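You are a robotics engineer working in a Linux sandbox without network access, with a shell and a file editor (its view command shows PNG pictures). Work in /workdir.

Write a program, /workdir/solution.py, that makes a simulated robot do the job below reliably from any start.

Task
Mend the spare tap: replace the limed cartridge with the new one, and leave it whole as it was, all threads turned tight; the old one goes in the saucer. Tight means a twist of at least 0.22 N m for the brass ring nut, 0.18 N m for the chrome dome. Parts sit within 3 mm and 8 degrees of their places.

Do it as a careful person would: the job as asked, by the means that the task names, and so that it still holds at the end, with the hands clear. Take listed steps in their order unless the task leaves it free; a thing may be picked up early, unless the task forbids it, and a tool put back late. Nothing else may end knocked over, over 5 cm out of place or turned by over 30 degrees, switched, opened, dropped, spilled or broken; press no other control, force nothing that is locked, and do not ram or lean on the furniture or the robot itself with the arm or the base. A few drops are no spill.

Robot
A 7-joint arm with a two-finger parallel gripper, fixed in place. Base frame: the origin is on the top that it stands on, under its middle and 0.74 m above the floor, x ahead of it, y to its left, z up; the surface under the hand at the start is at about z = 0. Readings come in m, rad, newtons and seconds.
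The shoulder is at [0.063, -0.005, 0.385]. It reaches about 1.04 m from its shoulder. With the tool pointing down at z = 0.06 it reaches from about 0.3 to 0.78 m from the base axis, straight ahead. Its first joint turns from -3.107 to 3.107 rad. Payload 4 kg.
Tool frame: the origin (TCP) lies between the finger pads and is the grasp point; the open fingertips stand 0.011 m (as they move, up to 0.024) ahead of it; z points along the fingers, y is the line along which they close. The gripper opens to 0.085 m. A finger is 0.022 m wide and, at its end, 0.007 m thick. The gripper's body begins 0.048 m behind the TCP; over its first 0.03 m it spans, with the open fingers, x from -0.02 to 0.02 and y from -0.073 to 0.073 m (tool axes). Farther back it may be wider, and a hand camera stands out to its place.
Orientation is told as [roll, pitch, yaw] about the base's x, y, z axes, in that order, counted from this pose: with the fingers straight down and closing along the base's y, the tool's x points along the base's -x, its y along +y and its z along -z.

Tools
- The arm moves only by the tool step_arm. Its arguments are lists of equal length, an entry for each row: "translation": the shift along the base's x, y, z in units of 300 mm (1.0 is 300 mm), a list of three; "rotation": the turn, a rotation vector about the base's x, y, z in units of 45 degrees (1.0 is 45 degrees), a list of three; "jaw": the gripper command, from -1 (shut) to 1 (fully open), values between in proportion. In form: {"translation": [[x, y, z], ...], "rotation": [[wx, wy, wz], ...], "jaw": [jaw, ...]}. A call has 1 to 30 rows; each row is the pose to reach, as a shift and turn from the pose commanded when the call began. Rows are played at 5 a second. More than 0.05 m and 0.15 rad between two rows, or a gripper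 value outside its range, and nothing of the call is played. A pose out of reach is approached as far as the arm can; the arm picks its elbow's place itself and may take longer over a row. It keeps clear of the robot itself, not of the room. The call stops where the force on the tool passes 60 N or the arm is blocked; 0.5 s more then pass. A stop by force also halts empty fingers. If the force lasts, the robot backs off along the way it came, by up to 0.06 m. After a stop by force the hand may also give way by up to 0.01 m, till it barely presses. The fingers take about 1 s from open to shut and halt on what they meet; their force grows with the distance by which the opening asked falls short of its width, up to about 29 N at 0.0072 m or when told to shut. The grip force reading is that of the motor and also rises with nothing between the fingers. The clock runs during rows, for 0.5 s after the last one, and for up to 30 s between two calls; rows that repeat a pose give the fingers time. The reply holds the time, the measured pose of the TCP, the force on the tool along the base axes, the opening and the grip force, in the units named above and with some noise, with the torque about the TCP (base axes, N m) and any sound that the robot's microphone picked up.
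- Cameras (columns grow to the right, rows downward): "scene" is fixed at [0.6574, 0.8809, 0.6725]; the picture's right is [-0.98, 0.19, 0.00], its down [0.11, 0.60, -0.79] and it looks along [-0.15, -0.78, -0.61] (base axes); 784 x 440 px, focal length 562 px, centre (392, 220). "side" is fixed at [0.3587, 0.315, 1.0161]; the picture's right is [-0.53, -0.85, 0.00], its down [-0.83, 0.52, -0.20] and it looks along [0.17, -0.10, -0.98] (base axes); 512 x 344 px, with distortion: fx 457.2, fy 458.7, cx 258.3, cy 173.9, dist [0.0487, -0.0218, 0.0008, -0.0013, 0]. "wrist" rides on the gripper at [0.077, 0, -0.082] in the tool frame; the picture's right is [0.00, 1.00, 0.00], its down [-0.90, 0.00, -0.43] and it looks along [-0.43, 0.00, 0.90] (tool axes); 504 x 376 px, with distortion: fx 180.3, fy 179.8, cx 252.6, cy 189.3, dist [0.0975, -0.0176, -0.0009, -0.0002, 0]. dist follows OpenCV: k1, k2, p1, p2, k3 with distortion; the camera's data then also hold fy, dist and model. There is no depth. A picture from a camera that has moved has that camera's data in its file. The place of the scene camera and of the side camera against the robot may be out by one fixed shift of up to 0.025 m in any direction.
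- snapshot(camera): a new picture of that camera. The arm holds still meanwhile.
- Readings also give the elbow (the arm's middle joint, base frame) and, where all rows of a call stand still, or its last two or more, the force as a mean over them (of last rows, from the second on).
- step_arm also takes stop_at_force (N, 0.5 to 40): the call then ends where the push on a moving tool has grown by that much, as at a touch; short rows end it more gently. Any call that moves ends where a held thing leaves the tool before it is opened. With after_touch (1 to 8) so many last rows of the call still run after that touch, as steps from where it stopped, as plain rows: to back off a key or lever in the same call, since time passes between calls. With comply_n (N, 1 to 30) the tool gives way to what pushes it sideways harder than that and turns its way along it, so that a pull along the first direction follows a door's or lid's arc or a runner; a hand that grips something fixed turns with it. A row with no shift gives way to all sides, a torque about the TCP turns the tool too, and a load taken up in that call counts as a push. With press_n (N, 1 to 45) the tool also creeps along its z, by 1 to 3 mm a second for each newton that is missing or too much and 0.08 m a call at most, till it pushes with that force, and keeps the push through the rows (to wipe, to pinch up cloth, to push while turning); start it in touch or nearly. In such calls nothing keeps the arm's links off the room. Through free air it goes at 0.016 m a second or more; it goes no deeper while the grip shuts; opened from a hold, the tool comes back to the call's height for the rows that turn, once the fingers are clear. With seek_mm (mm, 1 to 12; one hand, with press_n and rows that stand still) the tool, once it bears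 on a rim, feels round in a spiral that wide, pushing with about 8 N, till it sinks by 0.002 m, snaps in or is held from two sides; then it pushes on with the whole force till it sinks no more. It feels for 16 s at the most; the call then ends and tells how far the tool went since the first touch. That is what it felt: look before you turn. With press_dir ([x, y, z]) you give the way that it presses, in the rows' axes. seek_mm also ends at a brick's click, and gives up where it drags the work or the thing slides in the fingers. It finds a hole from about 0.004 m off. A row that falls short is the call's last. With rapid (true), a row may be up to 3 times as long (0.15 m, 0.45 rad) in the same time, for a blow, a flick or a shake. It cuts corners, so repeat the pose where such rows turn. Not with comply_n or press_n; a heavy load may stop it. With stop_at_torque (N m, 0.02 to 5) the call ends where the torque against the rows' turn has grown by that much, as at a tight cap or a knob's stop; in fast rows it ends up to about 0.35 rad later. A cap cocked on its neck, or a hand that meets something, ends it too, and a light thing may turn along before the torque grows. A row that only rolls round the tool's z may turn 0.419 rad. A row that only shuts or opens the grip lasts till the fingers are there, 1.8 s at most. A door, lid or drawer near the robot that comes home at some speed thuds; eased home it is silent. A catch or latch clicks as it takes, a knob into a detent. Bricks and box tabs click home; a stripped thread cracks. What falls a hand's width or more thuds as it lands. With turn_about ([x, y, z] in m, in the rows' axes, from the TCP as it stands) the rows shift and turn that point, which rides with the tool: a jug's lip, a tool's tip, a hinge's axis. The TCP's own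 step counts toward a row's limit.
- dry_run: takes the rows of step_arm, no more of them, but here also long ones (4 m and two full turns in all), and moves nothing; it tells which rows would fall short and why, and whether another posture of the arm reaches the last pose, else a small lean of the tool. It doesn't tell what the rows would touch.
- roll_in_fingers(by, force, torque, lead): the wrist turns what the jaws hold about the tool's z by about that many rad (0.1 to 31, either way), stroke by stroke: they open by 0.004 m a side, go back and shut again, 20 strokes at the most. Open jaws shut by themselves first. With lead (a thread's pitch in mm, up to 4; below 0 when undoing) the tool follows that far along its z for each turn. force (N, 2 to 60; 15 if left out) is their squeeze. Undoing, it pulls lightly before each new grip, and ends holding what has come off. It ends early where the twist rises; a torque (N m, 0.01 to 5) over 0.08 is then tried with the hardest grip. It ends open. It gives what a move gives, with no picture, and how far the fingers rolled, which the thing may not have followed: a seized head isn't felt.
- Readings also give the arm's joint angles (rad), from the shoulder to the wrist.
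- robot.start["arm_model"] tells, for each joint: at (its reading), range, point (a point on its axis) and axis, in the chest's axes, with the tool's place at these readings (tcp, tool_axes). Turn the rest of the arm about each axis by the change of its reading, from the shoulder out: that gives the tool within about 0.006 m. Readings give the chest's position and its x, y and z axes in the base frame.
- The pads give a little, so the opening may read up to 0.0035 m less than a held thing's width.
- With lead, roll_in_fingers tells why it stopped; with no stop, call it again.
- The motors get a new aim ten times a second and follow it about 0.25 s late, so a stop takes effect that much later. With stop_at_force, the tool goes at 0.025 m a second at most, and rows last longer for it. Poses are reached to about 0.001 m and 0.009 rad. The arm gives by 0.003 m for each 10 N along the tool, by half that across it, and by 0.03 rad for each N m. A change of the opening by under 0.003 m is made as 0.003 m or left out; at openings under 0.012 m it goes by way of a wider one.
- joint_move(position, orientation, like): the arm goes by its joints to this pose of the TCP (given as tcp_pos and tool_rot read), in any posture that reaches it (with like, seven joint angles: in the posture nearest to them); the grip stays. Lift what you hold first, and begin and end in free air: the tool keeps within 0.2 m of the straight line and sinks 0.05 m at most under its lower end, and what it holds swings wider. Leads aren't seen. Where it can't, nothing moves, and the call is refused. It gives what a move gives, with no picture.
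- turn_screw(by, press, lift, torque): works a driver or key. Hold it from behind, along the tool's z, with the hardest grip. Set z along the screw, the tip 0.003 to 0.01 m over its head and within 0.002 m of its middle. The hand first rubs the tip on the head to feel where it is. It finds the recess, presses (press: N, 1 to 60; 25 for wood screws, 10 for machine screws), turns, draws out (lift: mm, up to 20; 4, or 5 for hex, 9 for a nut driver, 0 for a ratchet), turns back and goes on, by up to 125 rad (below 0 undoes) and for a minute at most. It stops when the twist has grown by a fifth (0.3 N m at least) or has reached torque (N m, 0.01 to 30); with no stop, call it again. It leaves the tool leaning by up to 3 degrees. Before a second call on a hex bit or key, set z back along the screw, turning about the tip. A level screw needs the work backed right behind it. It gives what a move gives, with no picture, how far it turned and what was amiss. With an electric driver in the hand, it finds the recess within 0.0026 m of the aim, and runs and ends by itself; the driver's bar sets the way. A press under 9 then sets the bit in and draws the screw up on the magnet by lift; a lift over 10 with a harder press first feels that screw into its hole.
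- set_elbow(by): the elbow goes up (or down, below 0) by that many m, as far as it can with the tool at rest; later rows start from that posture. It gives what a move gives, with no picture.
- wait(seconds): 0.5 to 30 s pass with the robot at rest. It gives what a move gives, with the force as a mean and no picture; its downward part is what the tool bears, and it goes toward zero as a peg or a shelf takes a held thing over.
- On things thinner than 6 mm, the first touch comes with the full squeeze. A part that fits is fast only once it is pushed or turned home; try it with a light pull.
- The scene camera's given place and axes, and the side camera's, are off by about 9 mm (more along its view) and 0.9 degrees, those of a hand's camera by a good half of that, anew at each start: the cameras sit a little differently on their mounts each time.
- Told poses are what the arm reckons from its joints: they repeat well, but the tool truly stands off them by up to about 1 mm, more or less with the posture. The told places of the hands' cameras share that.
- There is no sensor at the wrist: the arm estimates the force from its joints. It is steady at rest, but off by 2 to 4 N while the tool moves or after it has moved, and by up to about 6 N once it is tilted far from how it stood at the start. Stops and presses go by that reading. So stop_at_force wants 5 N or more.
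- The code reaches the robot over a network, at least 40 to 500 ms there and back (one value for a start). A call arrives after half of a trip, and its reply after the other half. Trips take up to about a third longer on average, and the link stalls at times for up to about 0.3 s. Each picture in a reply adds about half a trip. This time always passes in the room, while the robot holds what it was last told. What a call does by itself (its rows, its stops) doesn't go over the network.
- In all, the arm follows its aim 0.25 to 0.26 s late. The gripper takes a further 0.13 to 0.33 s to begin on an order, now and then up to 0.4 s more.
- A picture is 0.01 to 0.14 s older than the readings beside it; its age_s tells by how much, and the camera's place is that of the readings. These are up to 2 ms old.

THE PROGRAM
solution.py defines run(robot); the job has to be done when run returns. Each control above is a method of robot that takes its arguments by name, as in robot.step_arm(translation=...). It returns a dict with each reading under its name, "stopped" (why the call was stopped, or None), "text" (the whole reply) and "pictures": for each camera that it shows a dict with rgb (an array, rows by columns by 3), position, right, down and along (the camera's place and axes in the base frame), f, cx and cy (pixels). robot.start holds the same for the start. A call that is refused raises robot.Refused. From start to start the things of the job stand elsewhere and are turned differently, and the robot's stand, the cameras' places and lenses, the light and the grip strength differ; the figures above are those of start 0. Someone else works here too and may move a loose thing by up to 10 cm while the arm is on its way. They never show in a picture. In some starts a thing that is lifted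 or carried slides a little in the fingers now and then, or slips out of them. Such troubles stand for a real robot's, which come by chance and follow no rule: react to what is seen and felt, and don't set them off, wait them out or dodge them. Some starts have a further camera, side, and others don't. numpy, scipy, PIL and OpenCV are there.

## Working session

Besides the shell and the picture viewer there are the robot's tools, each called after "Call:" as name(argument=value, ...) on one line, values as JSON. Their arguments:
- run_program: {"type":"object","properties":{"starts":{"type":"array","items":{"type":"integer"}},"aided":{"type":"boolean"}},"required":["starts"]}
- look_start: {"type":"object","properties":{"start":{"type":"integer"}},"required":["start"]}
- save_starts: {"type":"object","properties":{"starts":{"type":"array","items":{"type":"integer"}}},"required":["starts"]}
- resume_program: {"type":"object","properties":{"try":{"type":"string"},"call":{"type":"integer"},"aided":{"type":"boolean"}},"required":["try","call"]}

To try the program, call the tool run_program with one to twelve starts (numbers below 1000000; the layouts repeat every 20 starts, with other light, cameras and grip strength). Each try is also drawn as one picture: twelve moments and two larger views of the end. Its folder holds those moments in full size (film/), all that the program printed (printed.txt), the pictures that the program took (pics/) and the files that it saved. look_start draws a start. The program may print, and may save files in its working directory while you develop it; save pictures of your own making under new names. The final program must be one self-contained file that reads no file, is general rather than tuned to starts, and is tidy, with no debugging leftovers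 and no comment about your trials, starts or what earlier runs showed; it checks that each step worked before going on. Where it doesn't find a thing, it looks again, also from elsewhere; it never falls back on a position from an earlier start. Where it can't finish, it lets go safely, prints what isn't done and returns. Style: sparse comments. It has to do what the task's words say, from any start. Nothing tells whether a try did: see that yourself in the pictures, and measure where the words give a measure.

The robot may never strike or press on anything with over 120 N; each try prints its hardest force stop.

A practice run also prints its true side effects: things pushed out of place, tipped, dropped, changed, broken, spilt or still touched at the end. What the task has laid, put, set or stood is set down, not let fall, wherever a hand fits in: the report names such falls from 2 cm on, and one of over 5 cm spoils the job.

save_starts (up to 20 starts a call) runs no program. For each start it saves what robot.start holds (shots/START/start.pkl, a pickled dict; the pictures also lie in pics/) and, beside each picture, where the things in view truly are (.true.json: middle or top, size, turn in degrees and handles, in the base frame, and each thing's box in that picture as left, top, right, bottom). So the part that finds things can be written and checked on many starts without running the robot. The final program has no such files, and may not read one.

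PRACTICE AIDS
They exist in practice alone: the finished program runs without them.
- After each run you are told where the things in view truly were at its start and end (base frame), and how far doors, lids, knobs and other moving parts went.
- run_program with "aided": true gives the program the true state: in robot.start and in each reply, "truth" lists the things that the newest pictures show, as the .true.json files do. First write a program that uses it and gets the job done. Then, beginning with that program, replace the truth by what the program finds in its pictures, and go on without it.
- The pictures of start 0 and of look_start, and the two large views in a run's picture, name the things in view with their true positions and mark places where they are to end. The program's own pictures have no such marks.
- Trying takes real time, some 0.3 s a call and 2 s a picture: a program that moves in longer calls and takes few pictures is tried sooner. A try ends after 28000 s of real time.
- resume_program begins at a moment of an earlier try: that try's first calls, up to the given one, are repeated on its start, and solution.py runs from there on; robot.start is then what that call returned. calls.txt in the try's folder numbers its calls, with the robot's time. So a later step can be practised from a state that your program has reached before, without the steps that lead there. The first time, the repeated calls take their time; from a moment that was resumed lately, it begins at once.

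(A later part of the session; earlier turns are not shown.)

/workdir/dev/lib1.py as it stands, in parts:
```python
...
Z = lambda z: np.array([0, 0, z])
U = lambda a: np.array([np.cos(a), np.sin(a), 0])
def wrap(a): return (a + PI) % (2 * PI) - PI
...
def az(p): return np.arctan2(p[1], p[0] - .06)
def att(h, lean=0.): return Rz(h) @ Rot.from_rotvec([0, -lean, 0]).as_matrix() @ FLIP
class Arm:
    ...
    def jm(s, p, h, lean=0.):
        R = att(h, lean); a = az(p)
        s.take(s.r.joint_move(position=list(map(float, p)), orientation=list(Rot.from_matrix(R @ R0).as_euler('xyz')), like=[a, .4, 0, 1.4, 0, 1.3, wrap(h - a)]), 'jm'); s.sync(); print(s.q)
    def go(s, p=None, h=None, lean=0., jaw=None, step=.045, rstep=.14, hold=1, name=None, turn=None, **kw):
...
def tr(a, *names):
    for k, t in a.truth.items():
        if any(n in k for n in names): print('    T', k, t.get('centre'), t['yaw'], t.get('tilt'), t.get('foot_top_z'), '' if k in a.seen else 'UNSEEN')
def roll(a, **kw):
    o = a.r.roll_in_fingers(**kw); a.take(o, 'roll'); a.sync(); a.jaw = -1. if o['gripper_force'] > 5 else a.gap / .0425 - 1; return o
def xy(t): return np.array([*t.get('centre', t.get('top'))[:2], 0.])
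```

View /tmp/a.png

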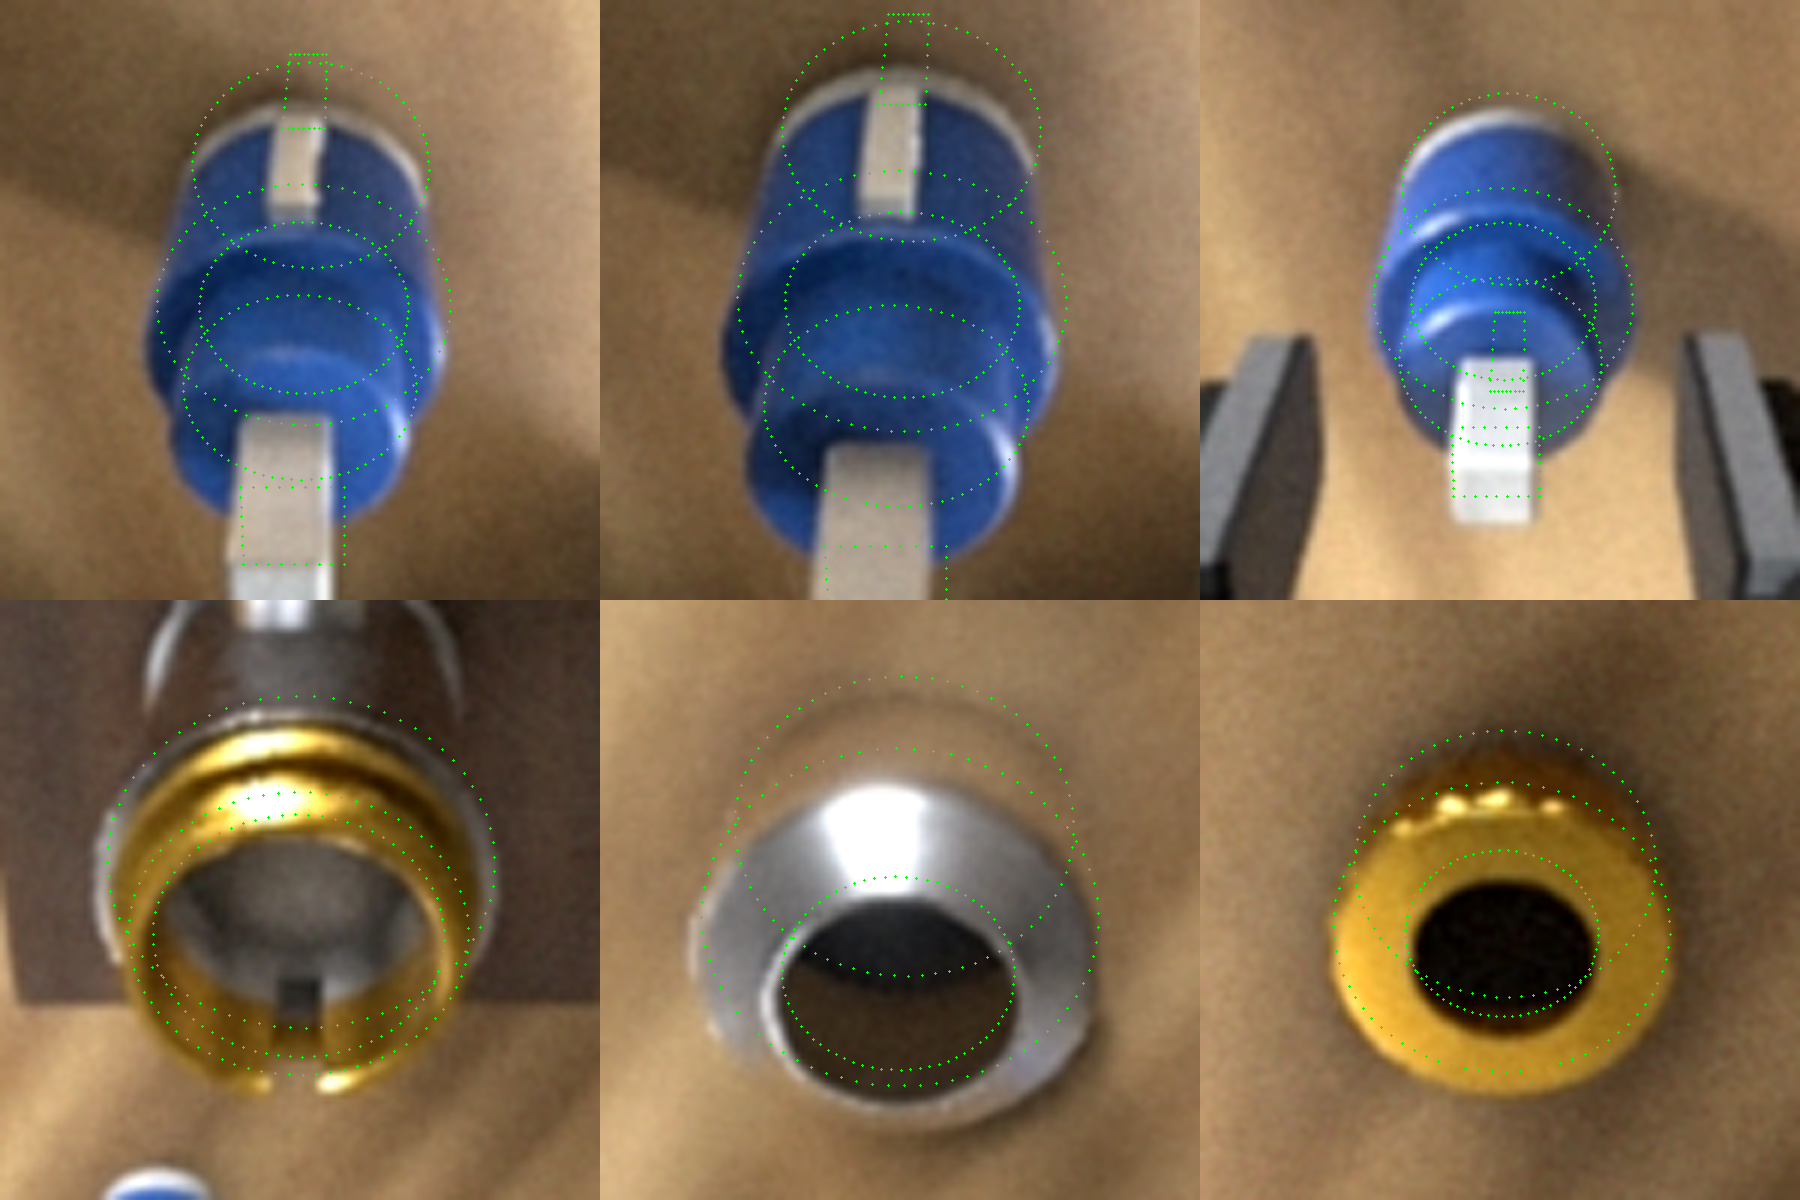

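```bash
cd /workdir; cat > dev/aided1.py <<'EOF'
NAME = dict(lever='chrome lever', dome='chrome dome', nut='brass ring nut', old='limed cartridge', new='new cartridge', tap='spare tap body')
def run(robot):
    a = Arm(robot); T = a.truth
    last = {}
    def snap(name, cam='wrist'):
        a.snap(name, cam)
        for k, t in a.seen.items():
            s = (tuple(t.get('centre', t.get('top'))), t['yaw'], t.get('tilt'))
            o = last.get(k)
            if o and (np.linalg.norm(np.subtract(s[0], o[0])) > .0019 or abs(wrap(np.radians(s[1] - o[1]))) > .04 or s[2] != o[2]):
                print('   T', name, k, s, 'tcp', a.p, 'gap', a.gap, 't', a.o.get('time'))
            last[k] = s
    def tap():
        t = T[NAME['tap']]; y = np.radians(t['yaw'])
        k = [k for k in ('dome', 'old', 'new') if NAME[k] in a.seen and np.linalg.norm(xy(T[NAME[k]]) - xy(t) - .047 * U(y)) < .002 and .13 < T[NAME[k]]['centre'][2] < .14]
        return np.mean([xy(t) + .0468 * U(y)] + [xy(T[NAME[k_]]) for k_ in k], 0), y
    def pos(k):
        t = T[NAME[k]]; y = np.radians(t['yaw'])
        return xy(t) + dict(lever=.0365, new=-.0012, old=-.0012).get(k, 0) * U(y), y
    p = a.p.copy(); p[2] = .45
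    a.go(p)
    c, y = tap() if 0 else (xy(T['chrome dome']), 0); h = az(c)
    a.go(c + Z(.45) - .06 * U(h))
    a.jm(c + Z(.45) - .06 * U(h), h, .44); snap('v1')
    c, y = tap()
    a.go(c + Z(.30) - .03 * U(h), h); snap('k0')
    c, y = tap()
    a.go(c + Z(.215)); snap('k1')
    a.go(h=h + 2.1); snap('k2')
    a.go(c + Z(.28) - .06 * U(h + 2.1)); snap('k3')
    a.go(c + Z(.28) - .06 * U(h - 2.1), h - 2.1); snap('k4')
    a.go(c + Z(.215)); snap('k5')
    c, y = tap()
    u = xy(T['scrap']) - xy(T[NAME['new']]); u /= np.linalg.norm(u); f = np.array([-u[1], u[0], 0])
    cand = [c + f * d + u * e for d in (.15, .18, .21) for e in np.arange(-.3, .3, .02)]
    cand = [q for q in cand if .36 < np.hypot(q[0] - .06, q[1]) < .66]
    spots = []
    for q in sorted(cand, key=lambda q: np.linalg.norm(q - c)):
        if all(np.linalg.norm(q - s) > .125 for s in spots) and np.linalg.norm(q - c + .08 * U(y)) > .17 and np.linalg.norm(q - c) > .16: spots.append(q)
    park = dict(zip(['nut', 'dome', 'lever'], spots)); print(park)
    G = dict(lever=.024, dome=.027, nut=.0235, new=.074, old=.074); SEAT = dict(lever=.157, dome=.118, nut=.124, new=.106, old=.106)
    OPEN = dict(lever=.6, dome=.9, nut=.8, new=-.3, old=-.3)
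    def hl():
        h = y + PI
        return h if abs(wrap(h - az(c))) < 2 else y
    def look_tap(name, h):
        nonlocal c, y
        a.go(c + Z(.225 if 'new' not in name else .24) - .04 * U(h), h); snap(name); c, y = tap()
    def lay(k, h):
        a.go(a.cp + Z(.05)); snap(k + '_lift')
        a.go(np.array([*a.cp[:2], .22]))
        P = park[k]
        a.go(P + Z(.22), h); a.go(P + Z(G[k] + .012)); snap(k + '_held')
        a.go(P + Z(G[k] - .005), stop_at_force=5, name='down')
        a.go(jaw=OPEN[k], hold=3); a.go(P + Z(.07), jaw=OPEN[k]); snap(k + '_laid')
        a.go(P + Z(.22))
    def fetch(k, h):
        P, py = pos(k)
        a.go(np.array([*a.cp[:2], .22]), jaw=OPEN[k]); a.go(P + Z(.22) - .04 * U(h), h); snap(k + '_far')
        P, py = pos(k)
        a.go(P + Z(G[k] + .055) - .03 * U(h), h); snap(k + '_near'); P, py = pos(k)
        if k == 'new':
            h = min([py + i * PI / 2 for i in range(4)], key=lambda t: abs(wrap(t - np.arctan2(f[1], f[0]))))
        if k == 'lever': h = py + PI if abs(wrap(py + PI - h)) < PI / 2 else py
        a.go(P + Z(G[k] + .045), h); snap(k + '_over'); P, py = pos(k)
        a.go(P + Z(G[k])); a.go(jaw=-1, hold=5, name='grip'); snap(k + '_grip')
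        a.go(P + Z(G[k] + .04)); snap(k + '_up')
        a.go(P + Z(.24))
        return wrap(h - py)
    def fit(k, h):
        look_tap('tap_' + k, h)
        P, py = pos(k); off = P - a.p * [1, 1, 0]
        z = SEAT[k] + G[k]
        a.go(c - off + Z(z + .042)); snap(k + '_aim')
        a.go(c - off + Z(z + dict(lever=.02, dome=.03, nut=.03, new=.034)[k]))
        a.go(c - off + Z(z - .002), stop_at_force=8, name='in'); snap(k + '_in')
    h = hl()
    look_tap('tap0', h)
    a.go(c + Z(.215), jaw=OPEN['lever']); a.go(c + Z(.181)); a.go(jaw=-1, hold=5, name='grip'); snap('lever_grip0')
    a.go(a.cp + Z(.008), step=.002)
    lay('lever', h)
    for k in ('dome', 'nut'):
        look_tap('tap_' + k + '0', h)
        a.go(c + Z(.19), jaw=OPEN[k]); snap(k + '_over0'); a.go(c + Z(SEAT[k] + G[k]))
        for i in range(4):
            o = roll(a, by=-25, force=30, lead=-1.5)
            if o['stopped']: break
        snap(k + '_off')
        lay(k, h)
    look_tap('tap_old0', h)
    S = xy(T['scrap']); r = np.hypot(S[0] - .06, S[1]); lean = .0 if r < .62 else .78
    def wrist(p, h, lean): return np.linalg.norm(p - .3095 * att(h, lean)[:, 2] - [.06, 0, .385])
    hs = sorted([y + i * PI / 2 for i in range(4)], key=lambda t: abs(wrap(t - az(c))))
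    hs = [t for t in hs if wrist(c + Z(.18), t, lean) > .28]; ho = hs[0]
    g = lambda p, h: p - (.024 * np.sin(lean) - .011 * np.cos(lean)) * U(h) * (lean > 0) + Z(.075)
    a.go(g(c, ho) + Z(.106 + .04), ho, lean, jaw=-.3); snap('old_over')
    a.go(g(c, ho) + Z(.106), lean=lean); a.go(jaw=-1, lean=lean, hold=5, name='grip'); snap('old_grip')
    a.go(a.cp + Z(.045), lean=lean, step=.015); snap('old_up')
    S = xy(T['scrap']); hs = az(S)
    a.go(g(S, hs) + Z(.16), hs, lean); snap('old_far')
    S = xy(T['scrap'])
    a.go(g(S, hs) + Z(.02), hs, lean); snap('old_held')
    a.go(g(S, hs) + Z(-.003), lean=lean, stop_at_force=5, name='down')
    a.go(jaw=-.3, lean=lean, hold=3); a.go(a.cp + Z(.05), lean=lean); snap('old_laid')
    a.go(a.cp + Z(.12), lean=lean)
    look_tap('tap_empty', h)
    rel = fetch('new', az(xy(T[NAME['new']])))
    fit('new', y + rel)
    a.go(jaw=-.3, hold=3); a.go(a.cp + Z(.04)); snap('new_done')
    for k, tq in (('nut', .3), ('dome', .25)):
        fetch(k, h); fit(k, h)
        for i in range(4):
            o = roll(a, by=25, force=30, lead=1.5, torque=tq)
            if o['stopped']: break
        a.go(jaw=1, hold=2); a.go(c + Z(.19)); snap(k + '_done')
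    rel = fetch('lever', h); fit('lever', y + rel)
    a.go(c * [1, 1, 0] * 0 + a.cp - Z(.008), stop_at_force=20, name='press')
    a.go(jaw=1, hold=3); a.go(c + Z(.25)); snap('end'); tr(a, '')
EOF
cat dev/lib1.py dev/aided1.py > solution.py
```

```text
(no output)
```

Call:
run_program(starts=[0,2,3,4,6,7,8,9,10,11,12,13], aided=true)

```text
start 0: the program crashed; ended at 50 s after 28 calls; force stops 0; side effects: none; picture: runs/008_start0/film.png
truly, at the start (base frame, m): spare tap body middle [0.511, 0.238, 0.067], turned -106.0 degrees; new cartridge middle [0.401, 0.024, 0.033], turned -150.0 degrees; chrome dome middle [0.498, 0.193, 0.137], turned -106.0 degrees; chrome lever middle [0.508, 0.228, 0.173], turned -106.0 degrees; scrap top [0.772, 0.331, 0.005], turned -108.0 degrees; spare tap leaflet middle [0.585, -0.141, 0.133], turned -146.0 degrees
truly, at the end (base frame, m): spare tap body middle [0.511, 0.238, 0.067], turned -106.0 degrees; new cartridge middle [0.401, 0.024, 0.033], turned -150.0 degrees; chrome dome middle [0.498, 0.193, 0.137], turned -106.0 degrees; chrome lever middle [0.509, 0.231, 0.167], turned -104.0 degrees; scrap top [0.772, 0.331, 0.005], turned -108.0 degrees; spare tap leaflet middle [0.585, -0.141, 0.133], turned -146.0 degrees; saucer middle [0.772, 0.331, 0.011], turned -108.0 degrees
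jm t 13.2 [0.4429 0.1692 0.4497] rot [-0.004, 0.436, -2.726] F [ 0.  -0.3 -3. ] T [-0.09, -0.12, 0.01] gap 0.0853 q7 0.028  
[ 0.166 -0.037 -0.23   1.848 -0.024  0.892  0.028]
{'nut': array([0.3408, 0.2576, 0.    ]), 'dome': array([0.4566, 0.4313, 0.    ])}
grip t 44.9 [0.4979 0.1926 0.1813] rot [0.003, 0.002, -1.852] F [-1.59, 0.78, -0.6] T [-0.01, -0.03, 0.1] gap 0.0421 q7 0.284  
None t 47.6 [0.4992 0.1929 0.1892] rot [0.003, 0.002, -1.853] F [-0.7 -0.3 -2.2] T [0.03, 0.04, 0.06] gap 0.0428 q7 0.295  heard: pop
STOP stopped in row 3: the held thing left the tool; the commanded pose is now the measured one
   T lever_lift chrome lever ((0.509, 0.231, 0.167), -104.0, 22) tcp [0.4982 0.193  0.2396] gap 0.0076 t None
Traceback (most recent call last):
  File "solution.py", line 149, in run
    lay('lever', h)
    ~~~^^^^^^^^^^^^
  File "solution.py", line 120, in lay
    P = park[k]
        ~~~~^^^
KeyError: 'lever'

start 2: the program crashed; ended at 50 s after 28 calls; force stops 0; side effects: tp lever is still touched; picture: runs/008_start2/film.png
truly, at the start (base frame, m): spare tap body middle [0.61, 0.098, 0.067], turned -137.0 degrees; new cartridge middle [0.432, 0.038, 0.033], turned -129.0 degrees; chrome dome middle [0.576, 0.066, 0.137], turned -137.0 degrees; chrome lever middle [0.602, 0.091, 0.173], turned -137.0 degrees; scrap top [0.809, 0.334, 0.005], turned -114.0 degrees
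truly, at the end (base frame, m): spare tap body middle [0.61, 0.098, 0.067], turned -137.0 degrees; new cartridge middle [0.432, 0.038, 0.033], turned -129.0 degrees; brass ring nut middle [0.576, 0.066, 0.134], turned -137.0 degrees; chrome dome middle [0.576, 0.066, 0.137], turned -137.0 degrees; chrome lever middle [0.602, 0.091, 0.212], turned -137.0 degrees; limed cartridge middle [0.575, 0.065, 0.139], turned -137.0 degrees; scrap top [0.809, 0.334, 0.005], turned -114.0 degrees; spare tap leaflet middle [0.634, -0.165, 0.133], turned -134.0 degrees; saucer middle [0.809, 0.334, 0.011], turned -114.0 degrees
jm t 12.5 [0.5166 0.0581 0.45  ] rot [0.002, 0.436, -3.016] F [ 0.3  0.5 -0.4] T [0.11, -0.12, 0.1] gap 0.0853 q7 -0.012  
[-0.003  0.061 -0.136  1.749  0.016  0.895 -0.012]
{'nut': array([0.4361, 0.147 , 0.    ]), 'dome': array([0.5277, 0.257 , 0.    ])}
grip t 44.4 [0.5756 0.0661 0.1815] rot [-0.002, 0.003, -2.388] F [0.19, -0.55, -0.62] T [0.07, 0.08, 0.2] gap 0.0418 q7 -0.112  
None t 46.9 [0.5756 0.0662 0.189 ] rot [-0.002, 0.003, -2.388] F [-0.3  0.2 -2. ] T [0.07, -0.04, -0.08] gap 0.0418 q7 -0.105  heard: pop
   T lever_lift chrome lever ((0.602, 0.091, 0.231), -137.0, 0) tcp [0.5756 0.0661 0.2392] gap 0.0418 t None
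Traceback (most recent call last):
  File "solution.py", line 149, in run
    lay('lever', h)
    ~~~^^^^^^^^^^^^
  File "solution.py", line 120, in lay
    P = park[k]
        ~~~~^^^
KeyError: 'lever'

start 3: the program crashed; ended at 51 s after 28 calls; force stops 0; side effects: tp lever is still touched; picture: runs/008_start3/film.png
truly, at the start (base frame, m): spare tap body middle [0.554, 0.108, 0.067], turned -104.0 degrees; new cartridge middle [0.358, -0.034, 0.033], turned -140.0 degrees; chrome dome middle [0.543, 0.063, 0.137], turned -104.0 degrees; chrome lever middle [0.551, 0.098, 0.173], turned -104.0 degrees; scrap top [0.737, 0.27, 0.005], turned -133.0 degrees; spare tap leaflet middle [0.561, -0.225, 0.133], turned -136.0 degrees
truly, at the end (base frame, m): spare tap body middle [0.554, 0.108, 0.067], turned -104.0 degrees; new cartridge middle [0.358, -0.034, 0.033], turned -140.0 degrees; brass ring nut middle [0.543, 0.063, 0.134], turned -104.0 degrees; chrome dome middle [0.543, 0.063, 0.137], turned -104.0 degrees; chrome lever middle [0.55, 0.098, 0.212], turned -104.0 degrees; limed cartridge middle [0.542, 0.062, 0.139], turned -104.0 degrees; scrap top [0.737, 0.27, 0.005], turned -133.0 degrees; spare tap leaflet middle [0.561, -0.225, 0.133], turned -136.0 degrees; saucer middle [0.737, 0.27, 0.011], turned -133.0 degrees
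jm t 12.9 [0.4841 0.0551 0.4497] rot [-0.004, 0.44, -3.012] F [ 0.1  1.3 -0.4] T [-0.35, 0.0, -0.03] gap 0.0852 q7 0.016  
[ 0.026 -0.019 -0.093  1.833 -0.012  0.888  0.016]
{'nut': array([0.3834, 0.1657, 0.    ]), 'dome': array([0.5051, 0.3017, 0.    ])}
grip t 45.3 [0.543  0.0629 0.1818] rot [0.009, 0.0, -1.815] F [3.28, 2.73, 0.23] T [-0.6, 0.09, 0.16] gap 0.042 q7 0.464  
None t 47.7 [0.5422 0.0628 0.1891] rot [0.009, -0.002, -1.815] F [ 2.1  2.6 -2.6] T [-0.56, 0.08, 0.07] gap 0.042 q7 0.473  heard: pop
   T lever_lift chrome lever ((0.55, 0.098, 0.231), -104.0, 0) tcp [0.542  0.0632 0.2396] gap 0.042 t None
Traceback (most recent call last):
  File "solution.py", line 149, in run
    lay('lever', h)
    ~~~^^^^^^^^^^^^
  File "solution.py", line 120, in lay
    P = park[k]
        ~~~~^^^
KeyError: 'lever'

start 4: the program crashed; ended at 49 s after 28 calls; force stops 0; side effects: tp lever is still touched; picture: runs/008_start4/film.png
truly, at the start (base frame, m): spare tap body middle [0.526, 0.313, 0.067], turned -101.0 degrees; new cartridge middle [0.356, 0.178, 0.033], turned -155.0 degrees; chrome dome middle [0.517, 0.267, 0.137], turned -101.0 degrees; chrome lever middle [0.524, 0.303, 0.173], turned -101.0 degrees; scrap top [0.719, 0.452, 0.005], turned -137.0 degrees; spare tap leaflet middle [0.635, 0.051, 0.133], turned -132.0 degrees
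truly, at the end (base frame, m): spare tap body middle [0.526, 0.313, 0.067], turned -101.0 degrees; new cartridge middle [0.356, 0.178, 0.033], turned -155.0 degrees; brass ring nut middle [0.517, 0.267, 0.134], turned -101.0 degrees; chrome dome middle [0.517, 0.267, 0.137], turned -101.0 degrees; chrome lever middle [0.523, 0.303, 0.212], turned -101.0 degrees; limed cartridge middle [0.517, 0.266, 0.139], turned -101.0 degrees; scrap top [0.719, 0.452, 0.005], turned -137.0 degrees; spare tap leaflet middle [0.635, 0.051, 0.133], turned -132.0 degrees; saucer middle [0.719, 0.452, 0.011], turned -137.0 degrees
jm t 10.3 [0.4651 0.2365 0.4497] rot [0.003, 0.443, -2.607] F [0.2 1.1 0.7] T [0.01, 0.08, 0.08] gap 0.0852 q7 -0.007  
[ 0.4    0.079 -0.136  1.733  0.017  0.888 -0.007]
{'nut': array([0.3469, 0.3265, 0.    ])}
grip t 43.1 [0.5174 0.2666 0.1814] rot [0.003, -0.002, -1.77] F [1.78, 0.66, 1.79] T [-0.09, 0.05, 0.08] gap 0.042 q7 0.234  
None t 45.6 [0.5171 0.2667 0.1882] rot [0.002, -0.003, -1.77] F [ 0.6  0.6 -1. ] T [-0.06, -0.13, 0.26] gap 0.042 q7 0.239  heard: pop
   T lever_lift chrome lever ((0.523, 0.303, 0.231), -101.0, 0) tcp [0.5163 0.267  0.2389] gap 0.042 t None
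Traceback (most recent call last):
  File "solution.py", line 149, in run
    lay('lever', h)
    ~~~^^^^^^^^^^^^
  File "solution.py", line 120, in lay
    P = park[k]
        ~~~~^^^
KeyError: 'lever'

start 6: the program crashed; ended at 519 s after 123 calls; force stops 1, the hardest at 70 N; side effects: none; picture: runs/008_start6/film.png
truly, at the start (base frame, m): spare tap body middle [0.539, 0.192, 0.067], turned -124.0 degrees; new cartridge middle [0.365, 0.114, 0.033], turned -148.0 degrees; chrome dome middle [0.513, 0.153, 0.137], turned -124.0 degrees; chrome lever middle [0.533, 0.183, 0.173], turned -124.0 degrees; scrap top [0.693, 0.41, 0.005], turned -141.0 degrees
truly, at the end (base frame, m): spare tap body middle [0.52, 0.16, 0.067], turned -122.0 degrees; new cartridge middle [0.599, 0.109, 0.019], turned 130.0 degrees; brass ring nut middle [0.495, 0.121, 0.134], turned -122.0 degrees; chrome dome middle [0.495, 0.121, 0.14], turned 50.0 degrees; chrome lever middle [0.582, 0.429, 0.016], turned -124.0 degrees; limed cartridge middle [0.494, 0.12, 0.139], turned -122.0 degrees; scrap top [0.693, 0.41, 0.005], turned -141.0 degrees; spare tap leaflet middle [0.618, -0.041, 0.133], turned -134.0 degrees; saucer middle [0.693, 0.41, 0.011], turned -141.0 degrees
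0.03, -0.26, 0.17] gap 0.0087 q7 1.655  
   T new_up new cartridge ((0.365, 0.113, 0.073), -148.0, 0) tcp [0.3654 0.1147 0.1143] gap 0.0087 t None
   T tap_new new cartridge ((0.528, 0.097, 0.199), -122.0, 1) tcp [0.5285 0.0986 0.2402] gap 0.0092 t None
   T new_aim new cartridge ((0.509, 0.111, 0.194), -122.0, 13) tcp [0.504  0.1158 0.2344] gap 0.0092 t None
in t 508.3 [0.5045 0.1158 0.2345] rot [0.014, -0.047, -0.567] F [ 2.  -0.7  2.1] T [-0.07, 0.02, 0.28] gap 0.0092 q7 2.185 stopped in row 1: the force on the tool changed by as much a 
   T new_in new cartridge ((0.509, 0.112, 0.194), -122.0, 12) tcp [0.5045 0.1158 0.2345] gap 0.0092 t None
None t 510.0 [0.5039 0.1154 0.234 ] rot [0.0, 0.003, -0.569] F [0.07, 0.26, 1.15] T [0.04, 0.05, 0.37] gap 0.0304 q7 2.22  heard: thud
   T new_done new cartridge ((0.599, 0.109, 0.019), 130.0, 90) tcp [0.5042 0.1163 0.2742] gap 0.0304 t None
None t 518.5 [0.4785 0.0948 0.1075] rot [0.016, 0.042, -2.156] F [-1.9  0.   3.8] T [-0.05, -0.31, 0.18] gap 0.0764 q7 1.023 stopped in row 5: the force on the tool passed its limit at  stops so far: 1, the hardest at 70 N
Traceback (most recent call last):
  File "solution.py", line 179, in run
    fetch(k, h); fit(k, h)
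    ~~~~~^^^^^^
  File "solution.py", line 129, in fetch
    a.go(P + Z(G[k] + .055) - .03 * U(h), h); snap(k + '_near'); P, py = pos(k)
    ~~~~^^^^^^^^^^^^^^^^^^^^^^^^^^^^^^^^^^^^
  File "solution.py", line 49, in go
    if 'out of reach' in o['text'] or 'passed its limit' in o['text']: raise RuntimeError(o['text'])
                                                                       ^^^^^^^^^^^^^^^^^^^^^^^^^^^^^
RuntimeError: time: 518.5
tcp_pos: [0.4785, 0.0948, 0.1075]
tool_rot: [0.016, 0.042, -2.156]
contact_force: [-1.9, 0.0, 3.8]
torque: [-0.05, -0.31, 0.18]
finger_gap: 0.0764
gripper_force: 0.1
joint angles: [0.3, 0.726, 0.134, 1.969, -0.264, 0.424, 1.023]
elbow: [0.3288, 0.0769, 0.6991]
joints allow a turn about the tool's z of: [4.887, -3.316]
chest position: [-0.0, 0.0001, 0.3849]
chest axes: [[1.0, 0.0, 0.0001], [0.0, 1.0, 0.0], [-0.0001, 0.0, 1.0]]
stops so far: 1, the hardest at 70 N
stopped in row 5: the force on the tool passed its limit at 70 N (the readings are from after the stop); the commanded pose is now the measured one

start 7: the program crashed; ended at 46 s after 27 calls; force stops 0; side effects: tp lever is still touched; picture: runs/008_start7/film.png
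truly, at the start (base frame, m): spare tap body middle [0.494, 0.279, 0.067], turned -122.0 degrees; new cartridge middle [0.389, 0.064, 0.033], turned -137.0 degrees; chrome dome middle [0.47, 0.239, 0.137], turned -122.0 degrees; chrome lever middle [0.489, 0.27, 0.173], turned -122.0 degrees; scrap top [0.774, 0.367, 0.005], turned -159.0 degrees
truly, at the end (base frame, m): spare tap body middle [0.494, 0.279, 0.067], turned -122.0 degrees; new cartridge middle [0.389, 0.064, 0.033], turned -137.0 degrees; brass ring nut middle [0.47, 0.239, 0.134], turned -122.0 degrees; chrome dome middle [0.47, 0.239, 0.137], turned -122.0 degrees; chrome lever middle [0.488, 0.27, 0.212], turned -122.0 degrees; limed cartridge middle [0.469, 0.238, 0.139], turned -122.0 degrees; scrap top [0.774, 0.367, 0.005], turned -159.0 degrees; spare tap leaflet middle [0.569, -0.067, 0.133], turned -129.0 degrees; saucer middle [0.774, 0.367, 0.011], turned -159.0 degrees
jm t 11.5 [0.4182 0.209  0.4501] rot [0.002, 0.434, -2.608] F [ 1.3 -2.   0.8] T [0.25, 0.24, 0.27] gap 0.0851 q7 0.045  
[ 0.133 -0.044 -0.368  1.85  -0.035  0.897  0.045]
{'nut': array([0.3297, 0.3199, 0.    ]), 'dome': array([0.3869, 0.4413, 0.    ])}
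grip t 40.7 [0.4696 0.2386 0.1811] rot [0.0, 0.005, -2.133] F [3.35, -0.95, 0.15] T [0.17, 0.57, 0.09] gap 0.0419 q7 -0.051  
None t 43.0 [0.4699 0.2389 0.1886] rot [0.002, 0.005, -2.133] F [ 3.5 -1.  -2. ] T [0.09, 0.55, 0.1] gap 0.0419 q7 -0.042  heard: pop
   T lever_lift chrome lever ((0.489, 0.27, 0.231), -122.0, 0) tcp [0.4698 0.2391 0.2388] gap 0.0419 t None
Traceback (most recent call last):
  File "solution.py", line 149, in run
    lay('lever', h)
    ~~~^^^^^^^^^^^^
  File "solution.py", line 120, in lay
    P = park[k]
        ~~~~^^^
KeyError: 'lever'

start 8: the program ran to its end; ended at 561 s after 190 calls; force stops 0; side effects: none; picture: runs/008_start8/film.png
truly, at the start (base frame, m): spare tap body middle [0.536, 0.298, 0.067], turned -171.0 degrees; new cartridge middle [0.432, 0.084, 0.033], turned -134.0 degrees; chrome dome middle [0.49, 0.291, 0.137], turned -171.0 degrees; chrome lever middle [0.526, 0.296, 0.173], turned -171.0 degrees; scrap top [0.818, 0.402, 0.005], turned -160.0 degrees
truly, at the end (base frame, m): spare tap body middle [0.536, 0.298, 0.067], turned -171.0 degrees; new cartridge middle [0.488, 0.29, 0.139], turned -171.0 degrees; chrome dome middle [0.49, 0.291, 0.137], turned 14.0 degrees; chrome lever middle [0.526, 0.296, 0.173], turned -171.0 degrees; limed cartridge middle [0.819, 0.402, 0.038], turned -152.0 degrees; scrap top [0.818, 0.402, 0.005], turned -160.0 degrees; spare tap leaflet middle [0.713, 0.024, 0.133], turned -126.0 degrees; saucer middle [0.818, 0.402, 0.011], turned -160.0 degrees
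rot [0.0, -0.001, -2.984] F [-0.16, -0.75, 0.02] T [0.06, -0.17, 0.12] gap 0.0528 q7 -0.714  
   T dome_up chrome dome ((0.457, 0.458, 0.059), 9.0, 0) tcp [0.456  0.4582 0.0676] gap 0.0528 t None
   T tap_dome chrome dome ((0.45, 0.284, 0.217), 9.0, 0) tcp [0.449  0.284  0.2248] gap 0.0528 t None
   T dome_aim chrome dome ((0.488, 0.29, 0.179), 9.0, 0) tcp [0.4875 0.2903 0.1867] gap 0.0528 t None
in t 471.8 [0.4892 0.2907 0.1485] rot [0.002, 0.007, -2.983] F [2.4 0.4 0.4] T [0.17, -0.03, 0.09] gap 0.0528 q7 -0.461 stopped in row 2: the force on the tool changed by as much a 
   T dome_in chrome dome ((0.49, 0.291, 0.14), 9.0, 0) tcp [0.4892 0.2907 0.1485] gap 0.0528 t None
roll t 532.3 [0.4896 0.2907 0.1461] rot [-0.008, -0.004, 1.307] F [0.5, 0.03, -1.33] T [0.04, -0.23, 0.24] gap 0.0668 q7 -2.019 the twist at the wrist rose to the torque asked for fingers rolled: 11.903 // strokes: 6
   T dome_done chrome dome ((0.49, 0.291, 0.137), 14.0, 0) tcp [0.4892 0.2903 0.1904] gap 0.0853 t None
grip t 546.6 [0.2171 0.3382 0.024 ] rot [-0.002, 0.0, -2.983] F [-1.22, -0.07, 0.32] T [0.07, -0.28, 0.19] gap 0.0421 q7 -0.953  
   T lever_up chrome lever ((0.254, 0.344, 0.056), -171.0, 0) tcp [0.2176 0.3381 0.0639] gap 0.0421 t None
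   T tap_lever chrome lever ((0.486, 0.29, 0.217), -171.0, 0) tcp [0.4493 0.2841 0.225 ] gap 0.0421 t None
   T lever_aim chrome lever ((0.526, 0.296, 0.215), -171.0, 0) tcp [0.4891 0.2905 0.2226] gap 0.0421 t None
in t 555.5 [0.489  0.2906 0.1821] rot [-0.002, 0.005, -2.982] F [-1.1  0.5  2.7] T [-0.18, -0.24, 0.11] gap 0.0421 q7 -0.401  
   T lever_in chrome lever ((0.526, 0.296, 0.175), -171.0, 0) tcp [0.489  0.2906 0.1821] gap 0.0421 t None
press t 556.8 [0.4894 0.2907 0.1809] rot [-0.002, 0.005, -2.982] F [-4.7 -2.4 14.8] T [-0.04, -0.11, 0.01] gap 0.0421 q7 -0.401  heard: snap
   T end chrome lever ((0.526, 0.296, 0.173), -171.0, 0) tcp [0.4889 0.2907 0.2502] gap 0.0853 t None
    T spare tap body [0.536, 0.298, 0.067] -171.0 0 [0.0, 0.134] 
    T new cartridge [0.488, 0.29, 0.139] -171.0 0 [0.106, 0.172] 
    T chrome dome [0.49, 0.291, 0.137] 14.0 0 [0.118, 0.156] 
    T chrome lever [0.526, 0.296, 0.173] -171.0 0 [0.157, 0.189] 
    T scrap None -160.0 None None 
    T spare tap leaflet [0.713, 0.024, 0.133] -126.0 0 [0.0, 0.265] 
    T saucer [0.818, 0.402, 0.011] -160.0 0 [0.0, 0.022] 
    T brass ring nut [0.49, 0.291, 0.134] -4.0 0 [0.124, 0.143] UNSEEN
    T limed cartridge [0.819, 0.402, 0.038] -152.0 0 [0.005, 0.071] UNSEEN

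start 9: the program crashed; ended at 277 s after 84 calls; force stops 1, the hardest at 62 N; side effects: tp worn is still touched; picture: runs/008_start9/film.png
truly, at the start (base frame, m): spare tap body middle [0.524, 0.342, 0.067], turned -157.0 degrees; new cartridge middle [0.393, 0.127, 0.033], turned -119.0 degrees; chrome dome middle [0.481, 0.324, 0.137], turned -157.0 degrees; chrome lever middle [0.515, 0.338, 0.173], turned -157.0 degrees; scrap top [0.748, 0.484, 0.005], turned -130.0 degrees; spare tap leaflet middle [0.583, -0.008, 0.133], turned -130.0 degrees
truly, at the end (base frame, m): spare tap body middle [0.793, 0.516, 0.09], turned -145.0 degrees; new cartridge middle [0.393, 0.127, 0.033], turned -119.0 degrees; chrome dome middle [0.82, 0.534, 0.17], turned -93.0 degrees; chrome lever middle [0.239, 0.358, 0.016], turned -157.0 degrees; limed cartridge middle [0.819, 0.533, 0.17], turned -145.0 degrees; scrap top [0.859, 0.562, 0.005], turned -132.0 degrees; saucer middle [0.859, 0.562, 0.011], turned -132.0 degrees
0.335, 0.102), -157.0, 11) tcp [0.4728 0.3207 0.2263] gap 0.009 t None
   T old_up brass ring nut ((0.476, 0.322, 0.177), -157.0, 11) tcp [0.4728 0.3207 0.2263] gap 0.009 t None
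   T old_up chrome dome ((0.477, 0.322, 0.183), -117.0, 11) tcp [0.4728 0.3207 0.2263] gap 0.009 t None
   T old_up limed cartridge ((0.475, 0.322, 0.182), -157.0, 11) tcp [0.4728 0.3207 0.2263] gap 0.009 t None
   T old_far spare tap body ((0.749, 0.485, 0.085), -145.0, 20) tcp [0.7346 0.4742 0.213 ] gap 0.009 t None
   T old_far brass ring nut ((0.732, 0.473, 0.163), -144.0, 20) tcp [0.7346 0.4742 0.213 ] gap 0.009 t None
   T old_far chrome dome ((0.734, 0.474, 0.169), -104.0, 20) tcp [0.7346 0.4742 0.213 ] gap 0.009 t None
   T old_far limed cartridge ((0.733, 0.473, 0.169), -145.0, 20) tcp [0.7346 0.4742 0.213 ] gap 0.009 t None
   T old_far scrap ((0.838, 0.548, 0.005), -132.0, None) tcp [0.7346 0.4742 0.213 ] gap 0.009 t None
   T old_far saucer ((0.838, 0.548, 0.011), -132.0, 0) tcp [0.7346 0.4742 0.213 ] gap 0.009 t None
None t 277.0 [0.8339 0.5432 0.2008] rot [0.0, 0.844, -2.538] F [-6.2  0.  -1.7] T [-0.6, 0.28, -0.17] gap 0.009 q7 -0.23 stopped in row 5: the force on the tool passed its limit at  stops so far: 1, the hardest at 62 N
Traceback (most recent call last):
  File "solution.py", line 170, in run
    a.go(g(S, hs) + Z(.02), hs, lean); snap('old_held')
    ~~~~^^^^^^^^^^^^^^^^^^^^^^^^^^^^^
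  File "solution.py", line 49, in go
    if 'out of reach' in o['text'] or 'passed its limit' in o['text']: raise RuntimeError(o['text'])
                                                                       ^^^^^^^^^^^^^^^^^^^^^^^^^^^^^
RuntimeError: time: 277.0
tcp_pos: [0.8339, 0.5432, 0.2008]
tool_rot: [0.0, 0.844, -2.538]
contact_force: [-6.2, 0.0, -1.7]
torque: [-0.6, 0.28, -0.17]
finger_gap: 0.009
gripper_force: 38.5
joint angles: [0.536, 1.363, -0.403, 0.469, 0.581, 0.511, -0.23]
elbow: [0.4169, 0.2051, 0.4739]
joints allow a turn about the tool's z of: [3.142, -3.316]
chest position: [-0.0001, 0.0001, 0.3849]
chest axes: [[1.0, 0.0, 0.0], [0.0, 1.0, 0.0], [0.0, 0.0, 1.0]]
stops so far: 1, the hardest at 62 N
stopped in row 5: the force on the tool passed its limit at 62 N (the readings are from after the stop); the commanded pose is now the measured one

start 10: the program crashed; ended at 52 s after 27 calls; force stops 0; side effects: tp lever is still touched; picture: runs/008_start10/film.png
truly, at the start (base frame, m): spare tap body middle [0.588, 0.194, 0.067], turned -139.0 degrees; new cartridge middle [0.432, 0.098, 0.033], turned -145.0 degrees; chrome dome middle [0.553, 0.164, 0.137], turned -139.0 degrees; chrome lever middle [0.58, 0.187, 0.173], turned -139.0 degrees; scrap top [0.815, 0.447, 0.005], turned -146.0 degrees
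truly, at the end (base frame, m): spare tap body middle [0.588, 0.194, 0.067], turned -139.0 degrees; new cartridge middle [0.432, 0.098, 0.033], turned -145.0 degrees; brass ring nut middle [0.553, 0.164, 0.134], turned -139.0 degrees; chrome dome middle [0.553, 0.164, 0.137], turned -139.0 degrees; chrome lever middle [0.581, 0.189, 0.201], turned -139.0 degrees; limed cartridge middle [0.552, 0.163, 0.139], turned -139.0 degrees; scrap top [0.815, 0.447, 0.005], turned -146.0 degrees; spare tap leaflet middle [0.724, -0.001, 0.133], turned -139.0 degrees; saucer middle [0.815, 0.447, 0.011], turned -146.0 degrees
jm t 13.6 [0.4962 0.1451 0.4503] rot [-0.004, 0.443, -2.826] F [-0.5  1.1  1. ] T [-0.15, -0.11, -0.27] gap 0.0852 q7 0.016  
[ 0.459  0.047  0.152  1.766 -0.017  0.887  0.016]
{'nut': array([0.4075, 0.2341, 0.    ]), 'dome': array([0.4907, 0.3506, 0.    ])}
grip t 44.9 [0.5525 0.163  0.1812] rot [0.003, -0.004, -2.424] F [-0.18, 0.81, 0.92] T [-0.2, 0.06, -0.01] gap 0.042 q7 -0.087  
None t 48.3 [0.553  0.1633 0.1891] rot [0.003, -0.002, -2.426] F [-0.3  0.8  0. ] T [-0.13, -0.05, -0.18] gap 0.042 q7 -0.08  heard: pop
   T lever_lift chrome lever ((0.581, 0.189, 0.22), -139.0, 12) tcp [0.5529 0.1634 0.2387] gap 0.042 t None
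Traceback (most recent call last):
  File "solution.py", line 149, in run
    lay('lever', h)
    ~~~^^^^^^^^^^^^
  File "solution.py", line 120, in lay
    P = park[k]
        ~~~~^^^
KeyError: 'lever'

start 11: the program crashed; ended at 49 s after 28 calls; force stops 0; side effects: tp lever is still touched; picture: runs/008_start11/film.png
truly, at the start (base frame, m): spare tap body middle [0.519, 0.234, 0.067], turned -123.0 degrees; new cartridge middle [0.357, 0.097, 0.033], turned -123.0 degrees; chrome dome middle [0.493, 0.194, 0.137], turned -123.0 degrees; chrome lever middle [0.513, 0.225, 0.173], turned -123.0 degrees; scrap top [0.721, 0.37, 0.005], turned -153.0 degrees; spare tap leaflet middle [0.597, -0.045, 0.133], turned -129.0 degrees
truly, at the end (base frame, m): spare tap body middle [0.519, 0.234, 0.067], turned -123.0 degrees; new cartridge middle [0.357, 0.097, 0.033], turned -123.0 degrees; brass ring nut middle [0.493, 0.194, 0.134], turned -123.0 degrees; chrome dome middle [0.493, 0.194, 0.137], turned -123.0 degrees; chrome lever middle [0.512, 0.225, 0.212], turned -123.0 degrees; limed cartridge middle [0.492, 0.193, 0.139], turned -123.0 degrees; scrap top [0.721, 0.37, 0.005], turned -153.0 degrees; spare tap leaflet middle [0.597, -0.045, 0.133], turned -129.0 degrees; saucer middle [0.721, 0.37, 0.011], turned -153.0 degrees
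jm t 10.5 [0.4385 0.1693 0.4498] rot [0.004, 0.438, -2.721] F [1.8 4.5 0.5] T [-0.73, 0.1, -0.08] gap 0.0851 q7 0.017  
[ 0.218 -0.047 -0.188  1.859 -0.014  0.892  0.017]
{'nut': array([0.3553, 0.2784, 0.    ]), 'dome': array([0.4153, 0.3984, 0.    ])}
grip t 42.9 [0.4939 0.1943 0.1816] rot [-0.004, 0.002, -2.149] F [1.41, -0.01, -0.26] T [0.04, -0.05, -0.12] gap 0.0419 q7 -0.127  
None t 45.4 [0.4928 0.1944 0.1886] rot [-0.004, 0.0, -2.149] F [ 0.7 -0.1 -3.4] T [-0.17, -0.1, -0.14] gap 0.0419 q7 -0.12  heard: pop
   T lever_lift chrome lever ((0.512, 0.225, 0.23), -123.0, 0) tcp [0.4927 0.1945 0.2391] gap 0.0419 t None
Traceback (most recent call last):
  File "solution.py", line 149, in run
    lay('lever', h)
    ~~~^^^^^^^^^^^^
  File "solution.py", line 120, in lay
    P = park[k]
        ~~~~^^^
KeyError: 'lever'

start 12: the program crashed; ended at 522 s after 121 calls; force stops 0; side effects: none; picture: runs/008_start12/film.png
truly, at the start (base frame, m): spare tap body middle [0.622, 0.269, 0.067], turned 158.0 degrees; new cartridge middle [0.455, 0.068, 0.033], turned -134.0 degrees; chrome dome middle [0.579, 0.287, 0.137], turned 158.0 degrees; chrome lever middle [0.612, 0.273, 0.173], turned 158.0 degrees; scrap top [0.776, 0.401, 0.005], turned -140.0 degrees; spare tap leaflet middle [0.752, -0.035, 0.133], turned -133.0 degrees
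truly, at the end (base frame, m): spare tap body middle [0.613, 0.269, 0.067], turned 160.0 degrees; new cartridge middle [0.568, 0.285, 0.139], turned 160.0 degrees; brass ring nut middle [0.769, 0.398, 0.033], turned 180.0 degrees; chrome dome middle [0.527, 0.449, 0.019], turned -22.0 degrees; chrome lever middle [0.365, 0.233, 0.016], turned 158.0 degrees; limed cartridge middle [0.768, 0.399, 0.038], turned 119.0 degrees; scrap top [0.776, 0.401, 0.005], turned -140.0 degrees; saucer middle [0.776, 0.401, 0.011], turned -140.0 degrees; spare tap leaflet middle [0.752, -0.035, 0.133], turned -133.0 degrees
 0.033), 180.0, 0) tcp [0.7679 0.3969 0.131 ] gap 0.03 t None
   T old_laid limed cartridge ((0.768, 0.399, 0.038), 119.0, 0) tcp [0.7679 0.3969 0.131 ] gap 0.03 t None
grip t 501.4 [0.4553 0.0684 0.0744] rot [0.0, -0.002, -0.764] F [0.4, 0.2, 0.58] T [-0.03, 0.01, -0.15] gap 0.0089 q7 1.559  
   T new_up new cartridge ((0.454, 0.068, 0.072), -134.0, 0) tcp [0.4553 0.0686 0.1136] gap 0.0089 t None
   T tap_new new cartridge ((0.554, 0.248, 0.199), 160.0, 0) tcp [0.555  0.2475 0.2401] gap 0.0089 t None
   T new_aim new cartridge ((0.568, 0.286, 0.181), 160.0, 0) tcp [0.5687 0.2852 0.2218] gap 0.0089 t None
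in t 512.9 [0.5689 0.2848 0.1803] rot [-0.003, -0.001, -1.914] F [-1.5 -0.8  3. ] T [0.13, 0.06, -0.16] gap 0.0089 q7 0.543  
   T new_in new cartridge ((0.568, 0.285, 0.139), 160.0, 0) tcp [0.5689 0.2848 0.1803] gap 0.0089 t None
None t 522.0 [0.679  0.3715 0.2201] rot [-0.007, 0.002, -3.011] F [-0.8  0.1  0. ] T [0.12, -0.17, -0.23] gap 0.0772 q7 -0.407  out of reach, approached as far as the arm can: row 9 (row 9: joint 4 at its end (1 is at the shoulder); short by 0.015 m and 0.105 rad)
Traceback (most recent call last):
  File "solution.py", line 179, in run
    fetch(k, h); fit(k, h)
    ~~~~~^^^^^^
  File "solution.py", line 127, in fetch
    a.go(np.array([*a.cp[:2], .22]), jaw=OPEN[k]); a.go(P + Z(.22) - .04 * U(h), h); snap(k + '_far')
                                                   ~~~~^^^^^^^^^^^^^^^^^^^^^^^^^^^^
  File "solution.py", line 49, in go
    if 'out of reach' in o['text'] or 'passed its limit' in o['text']: raise RuntimeError(o['text'])
                                                                       ^^^^^^^^^^^^^^^^^^^^^^^^^^^^^
RuntimeError: time: 522.0
tcp_pos: [0.679, 0.3715, 0.2201]
tool_rot: [-0.007, 0.002, -3.011]
contact_force: [-0.8, 0.1, 0.0]
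torque: [0.12, -0.17, -0.23]
finger_gap: 0.0772
gripper_force: 0.3
joint angles: [0.536, 1.36, -0.028, 0.031, 0.023, 1.747, -0.407]
elbow: [0.4162, 0.206, 0.4731]
out of reach, approached as far as the arm can: row 9 (row 9: joint 4 at its end (1 is at the shoulder); short by 0.015 m and 0.105 rad)
joints allow a turn about the tool's z of: [2.618, -3.316]
chest position: [-0.0001, -0.0002, 0.3848]
chest axes: [[1.0, 0.0, 0.0], [0.0, 1.0, 0.0], [0.0, 0.0, 1.0]]

start 13: the program crashed; ended at 41 s after 28 calls; force stops 0; side effects: tp lever is still touched; picture: runs/008_start13/film.png
truly, at the start (base frame, m): spare tap body middle [0.583, 0.227, 0.067], turned -126.0 degrees; new cartridge middle [0.41, 0.093, 0.033], turned -128.0 degrees; chrome dome middle [0.556, 0.189, 0.137], turned -126.0 degrees; chrome lever middle [0.577, 0.219, 0.173], turned -126.0 degrees; scrap top [0.776, 0.39, 0.005], turned -129.0 degrees; spare tap leaflet middle [0.736, 0.06, 0.133], turned -132.0 degrees; saucer middle [0.776, 0.39, 0.011], turned -129.0 degrees
truly, at the end (base frame, m): spare tap body middle [0.583, 0.227, 0.067], turned -126.0 degrees; new cartridge middle [0.41, 0.093, 0.033], turned -128.0 degrees; brass ring nut middle [0.556, 0.189, 0.134], turned -126.0 degrees; chrome dome middle [0.556, 0.189, 0.137], turned -126.0 degrees; chrome lever middle [0.576, 0.219, 0.212], turned -126.0 degrees; limed cartridge middle [0.555, 0.188, 0.139], turned -126.0 degrees; scrap top [0.776, 0.39, 0.005], turned -129.0 degrees; spare tap leaflet middle [0.736, 0.06, 0.133], turned -132.0 degrees; saucer middle [0.776, 0.39, 0.011], turned -129.0 degrees
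jm t 10.9 [0.4998 0.1672 0.4498] rot [0.001, 0.438, -2.777] F [ 1.9 -1.   0.4] T [0.25, 0.16, -0.04] gap 0.0853 q7 -0.009  
[ 0.262  0.084 -0.106  1.726  0.014  0.894 -0.009]
{'nut': array([0.4146, 0.2677, 0.    ]), 'dome': array([0.47  , 0.3899, 0.    ])}
grip t 36.9 [0.5562 0.189  0.1813] rot [0.0, 0.005, -2.199] F [4.13, -1.25, -2.62] T [0.11, 0.44, -0.09] gap 0.0421 q7 0.003  
None t 38.8 [0.5554 0.1895 0.1886] rot [0.002, 0.006, -2.199] F [ 2.1 -1.2 -3.2] T [0.06, 0.16, 0.05] gap 0.0421 q7 0.009  heard: pop
   T lever_lift chrome lever ((0.577, 0.219, 0.231), -126.0, 0) tcp [0.5557 0.1897 0.2392] gap 0.0421 t None
Traceback (most recent call last):
  File "solution.py", line 149, in run
    lay('lever', h)
    ~~~^^^^^^^^^^^^
  File "solution.py", line 120, in lay
    P = park[k]
        ~~~~^^^
KeyError: 'lever'
```

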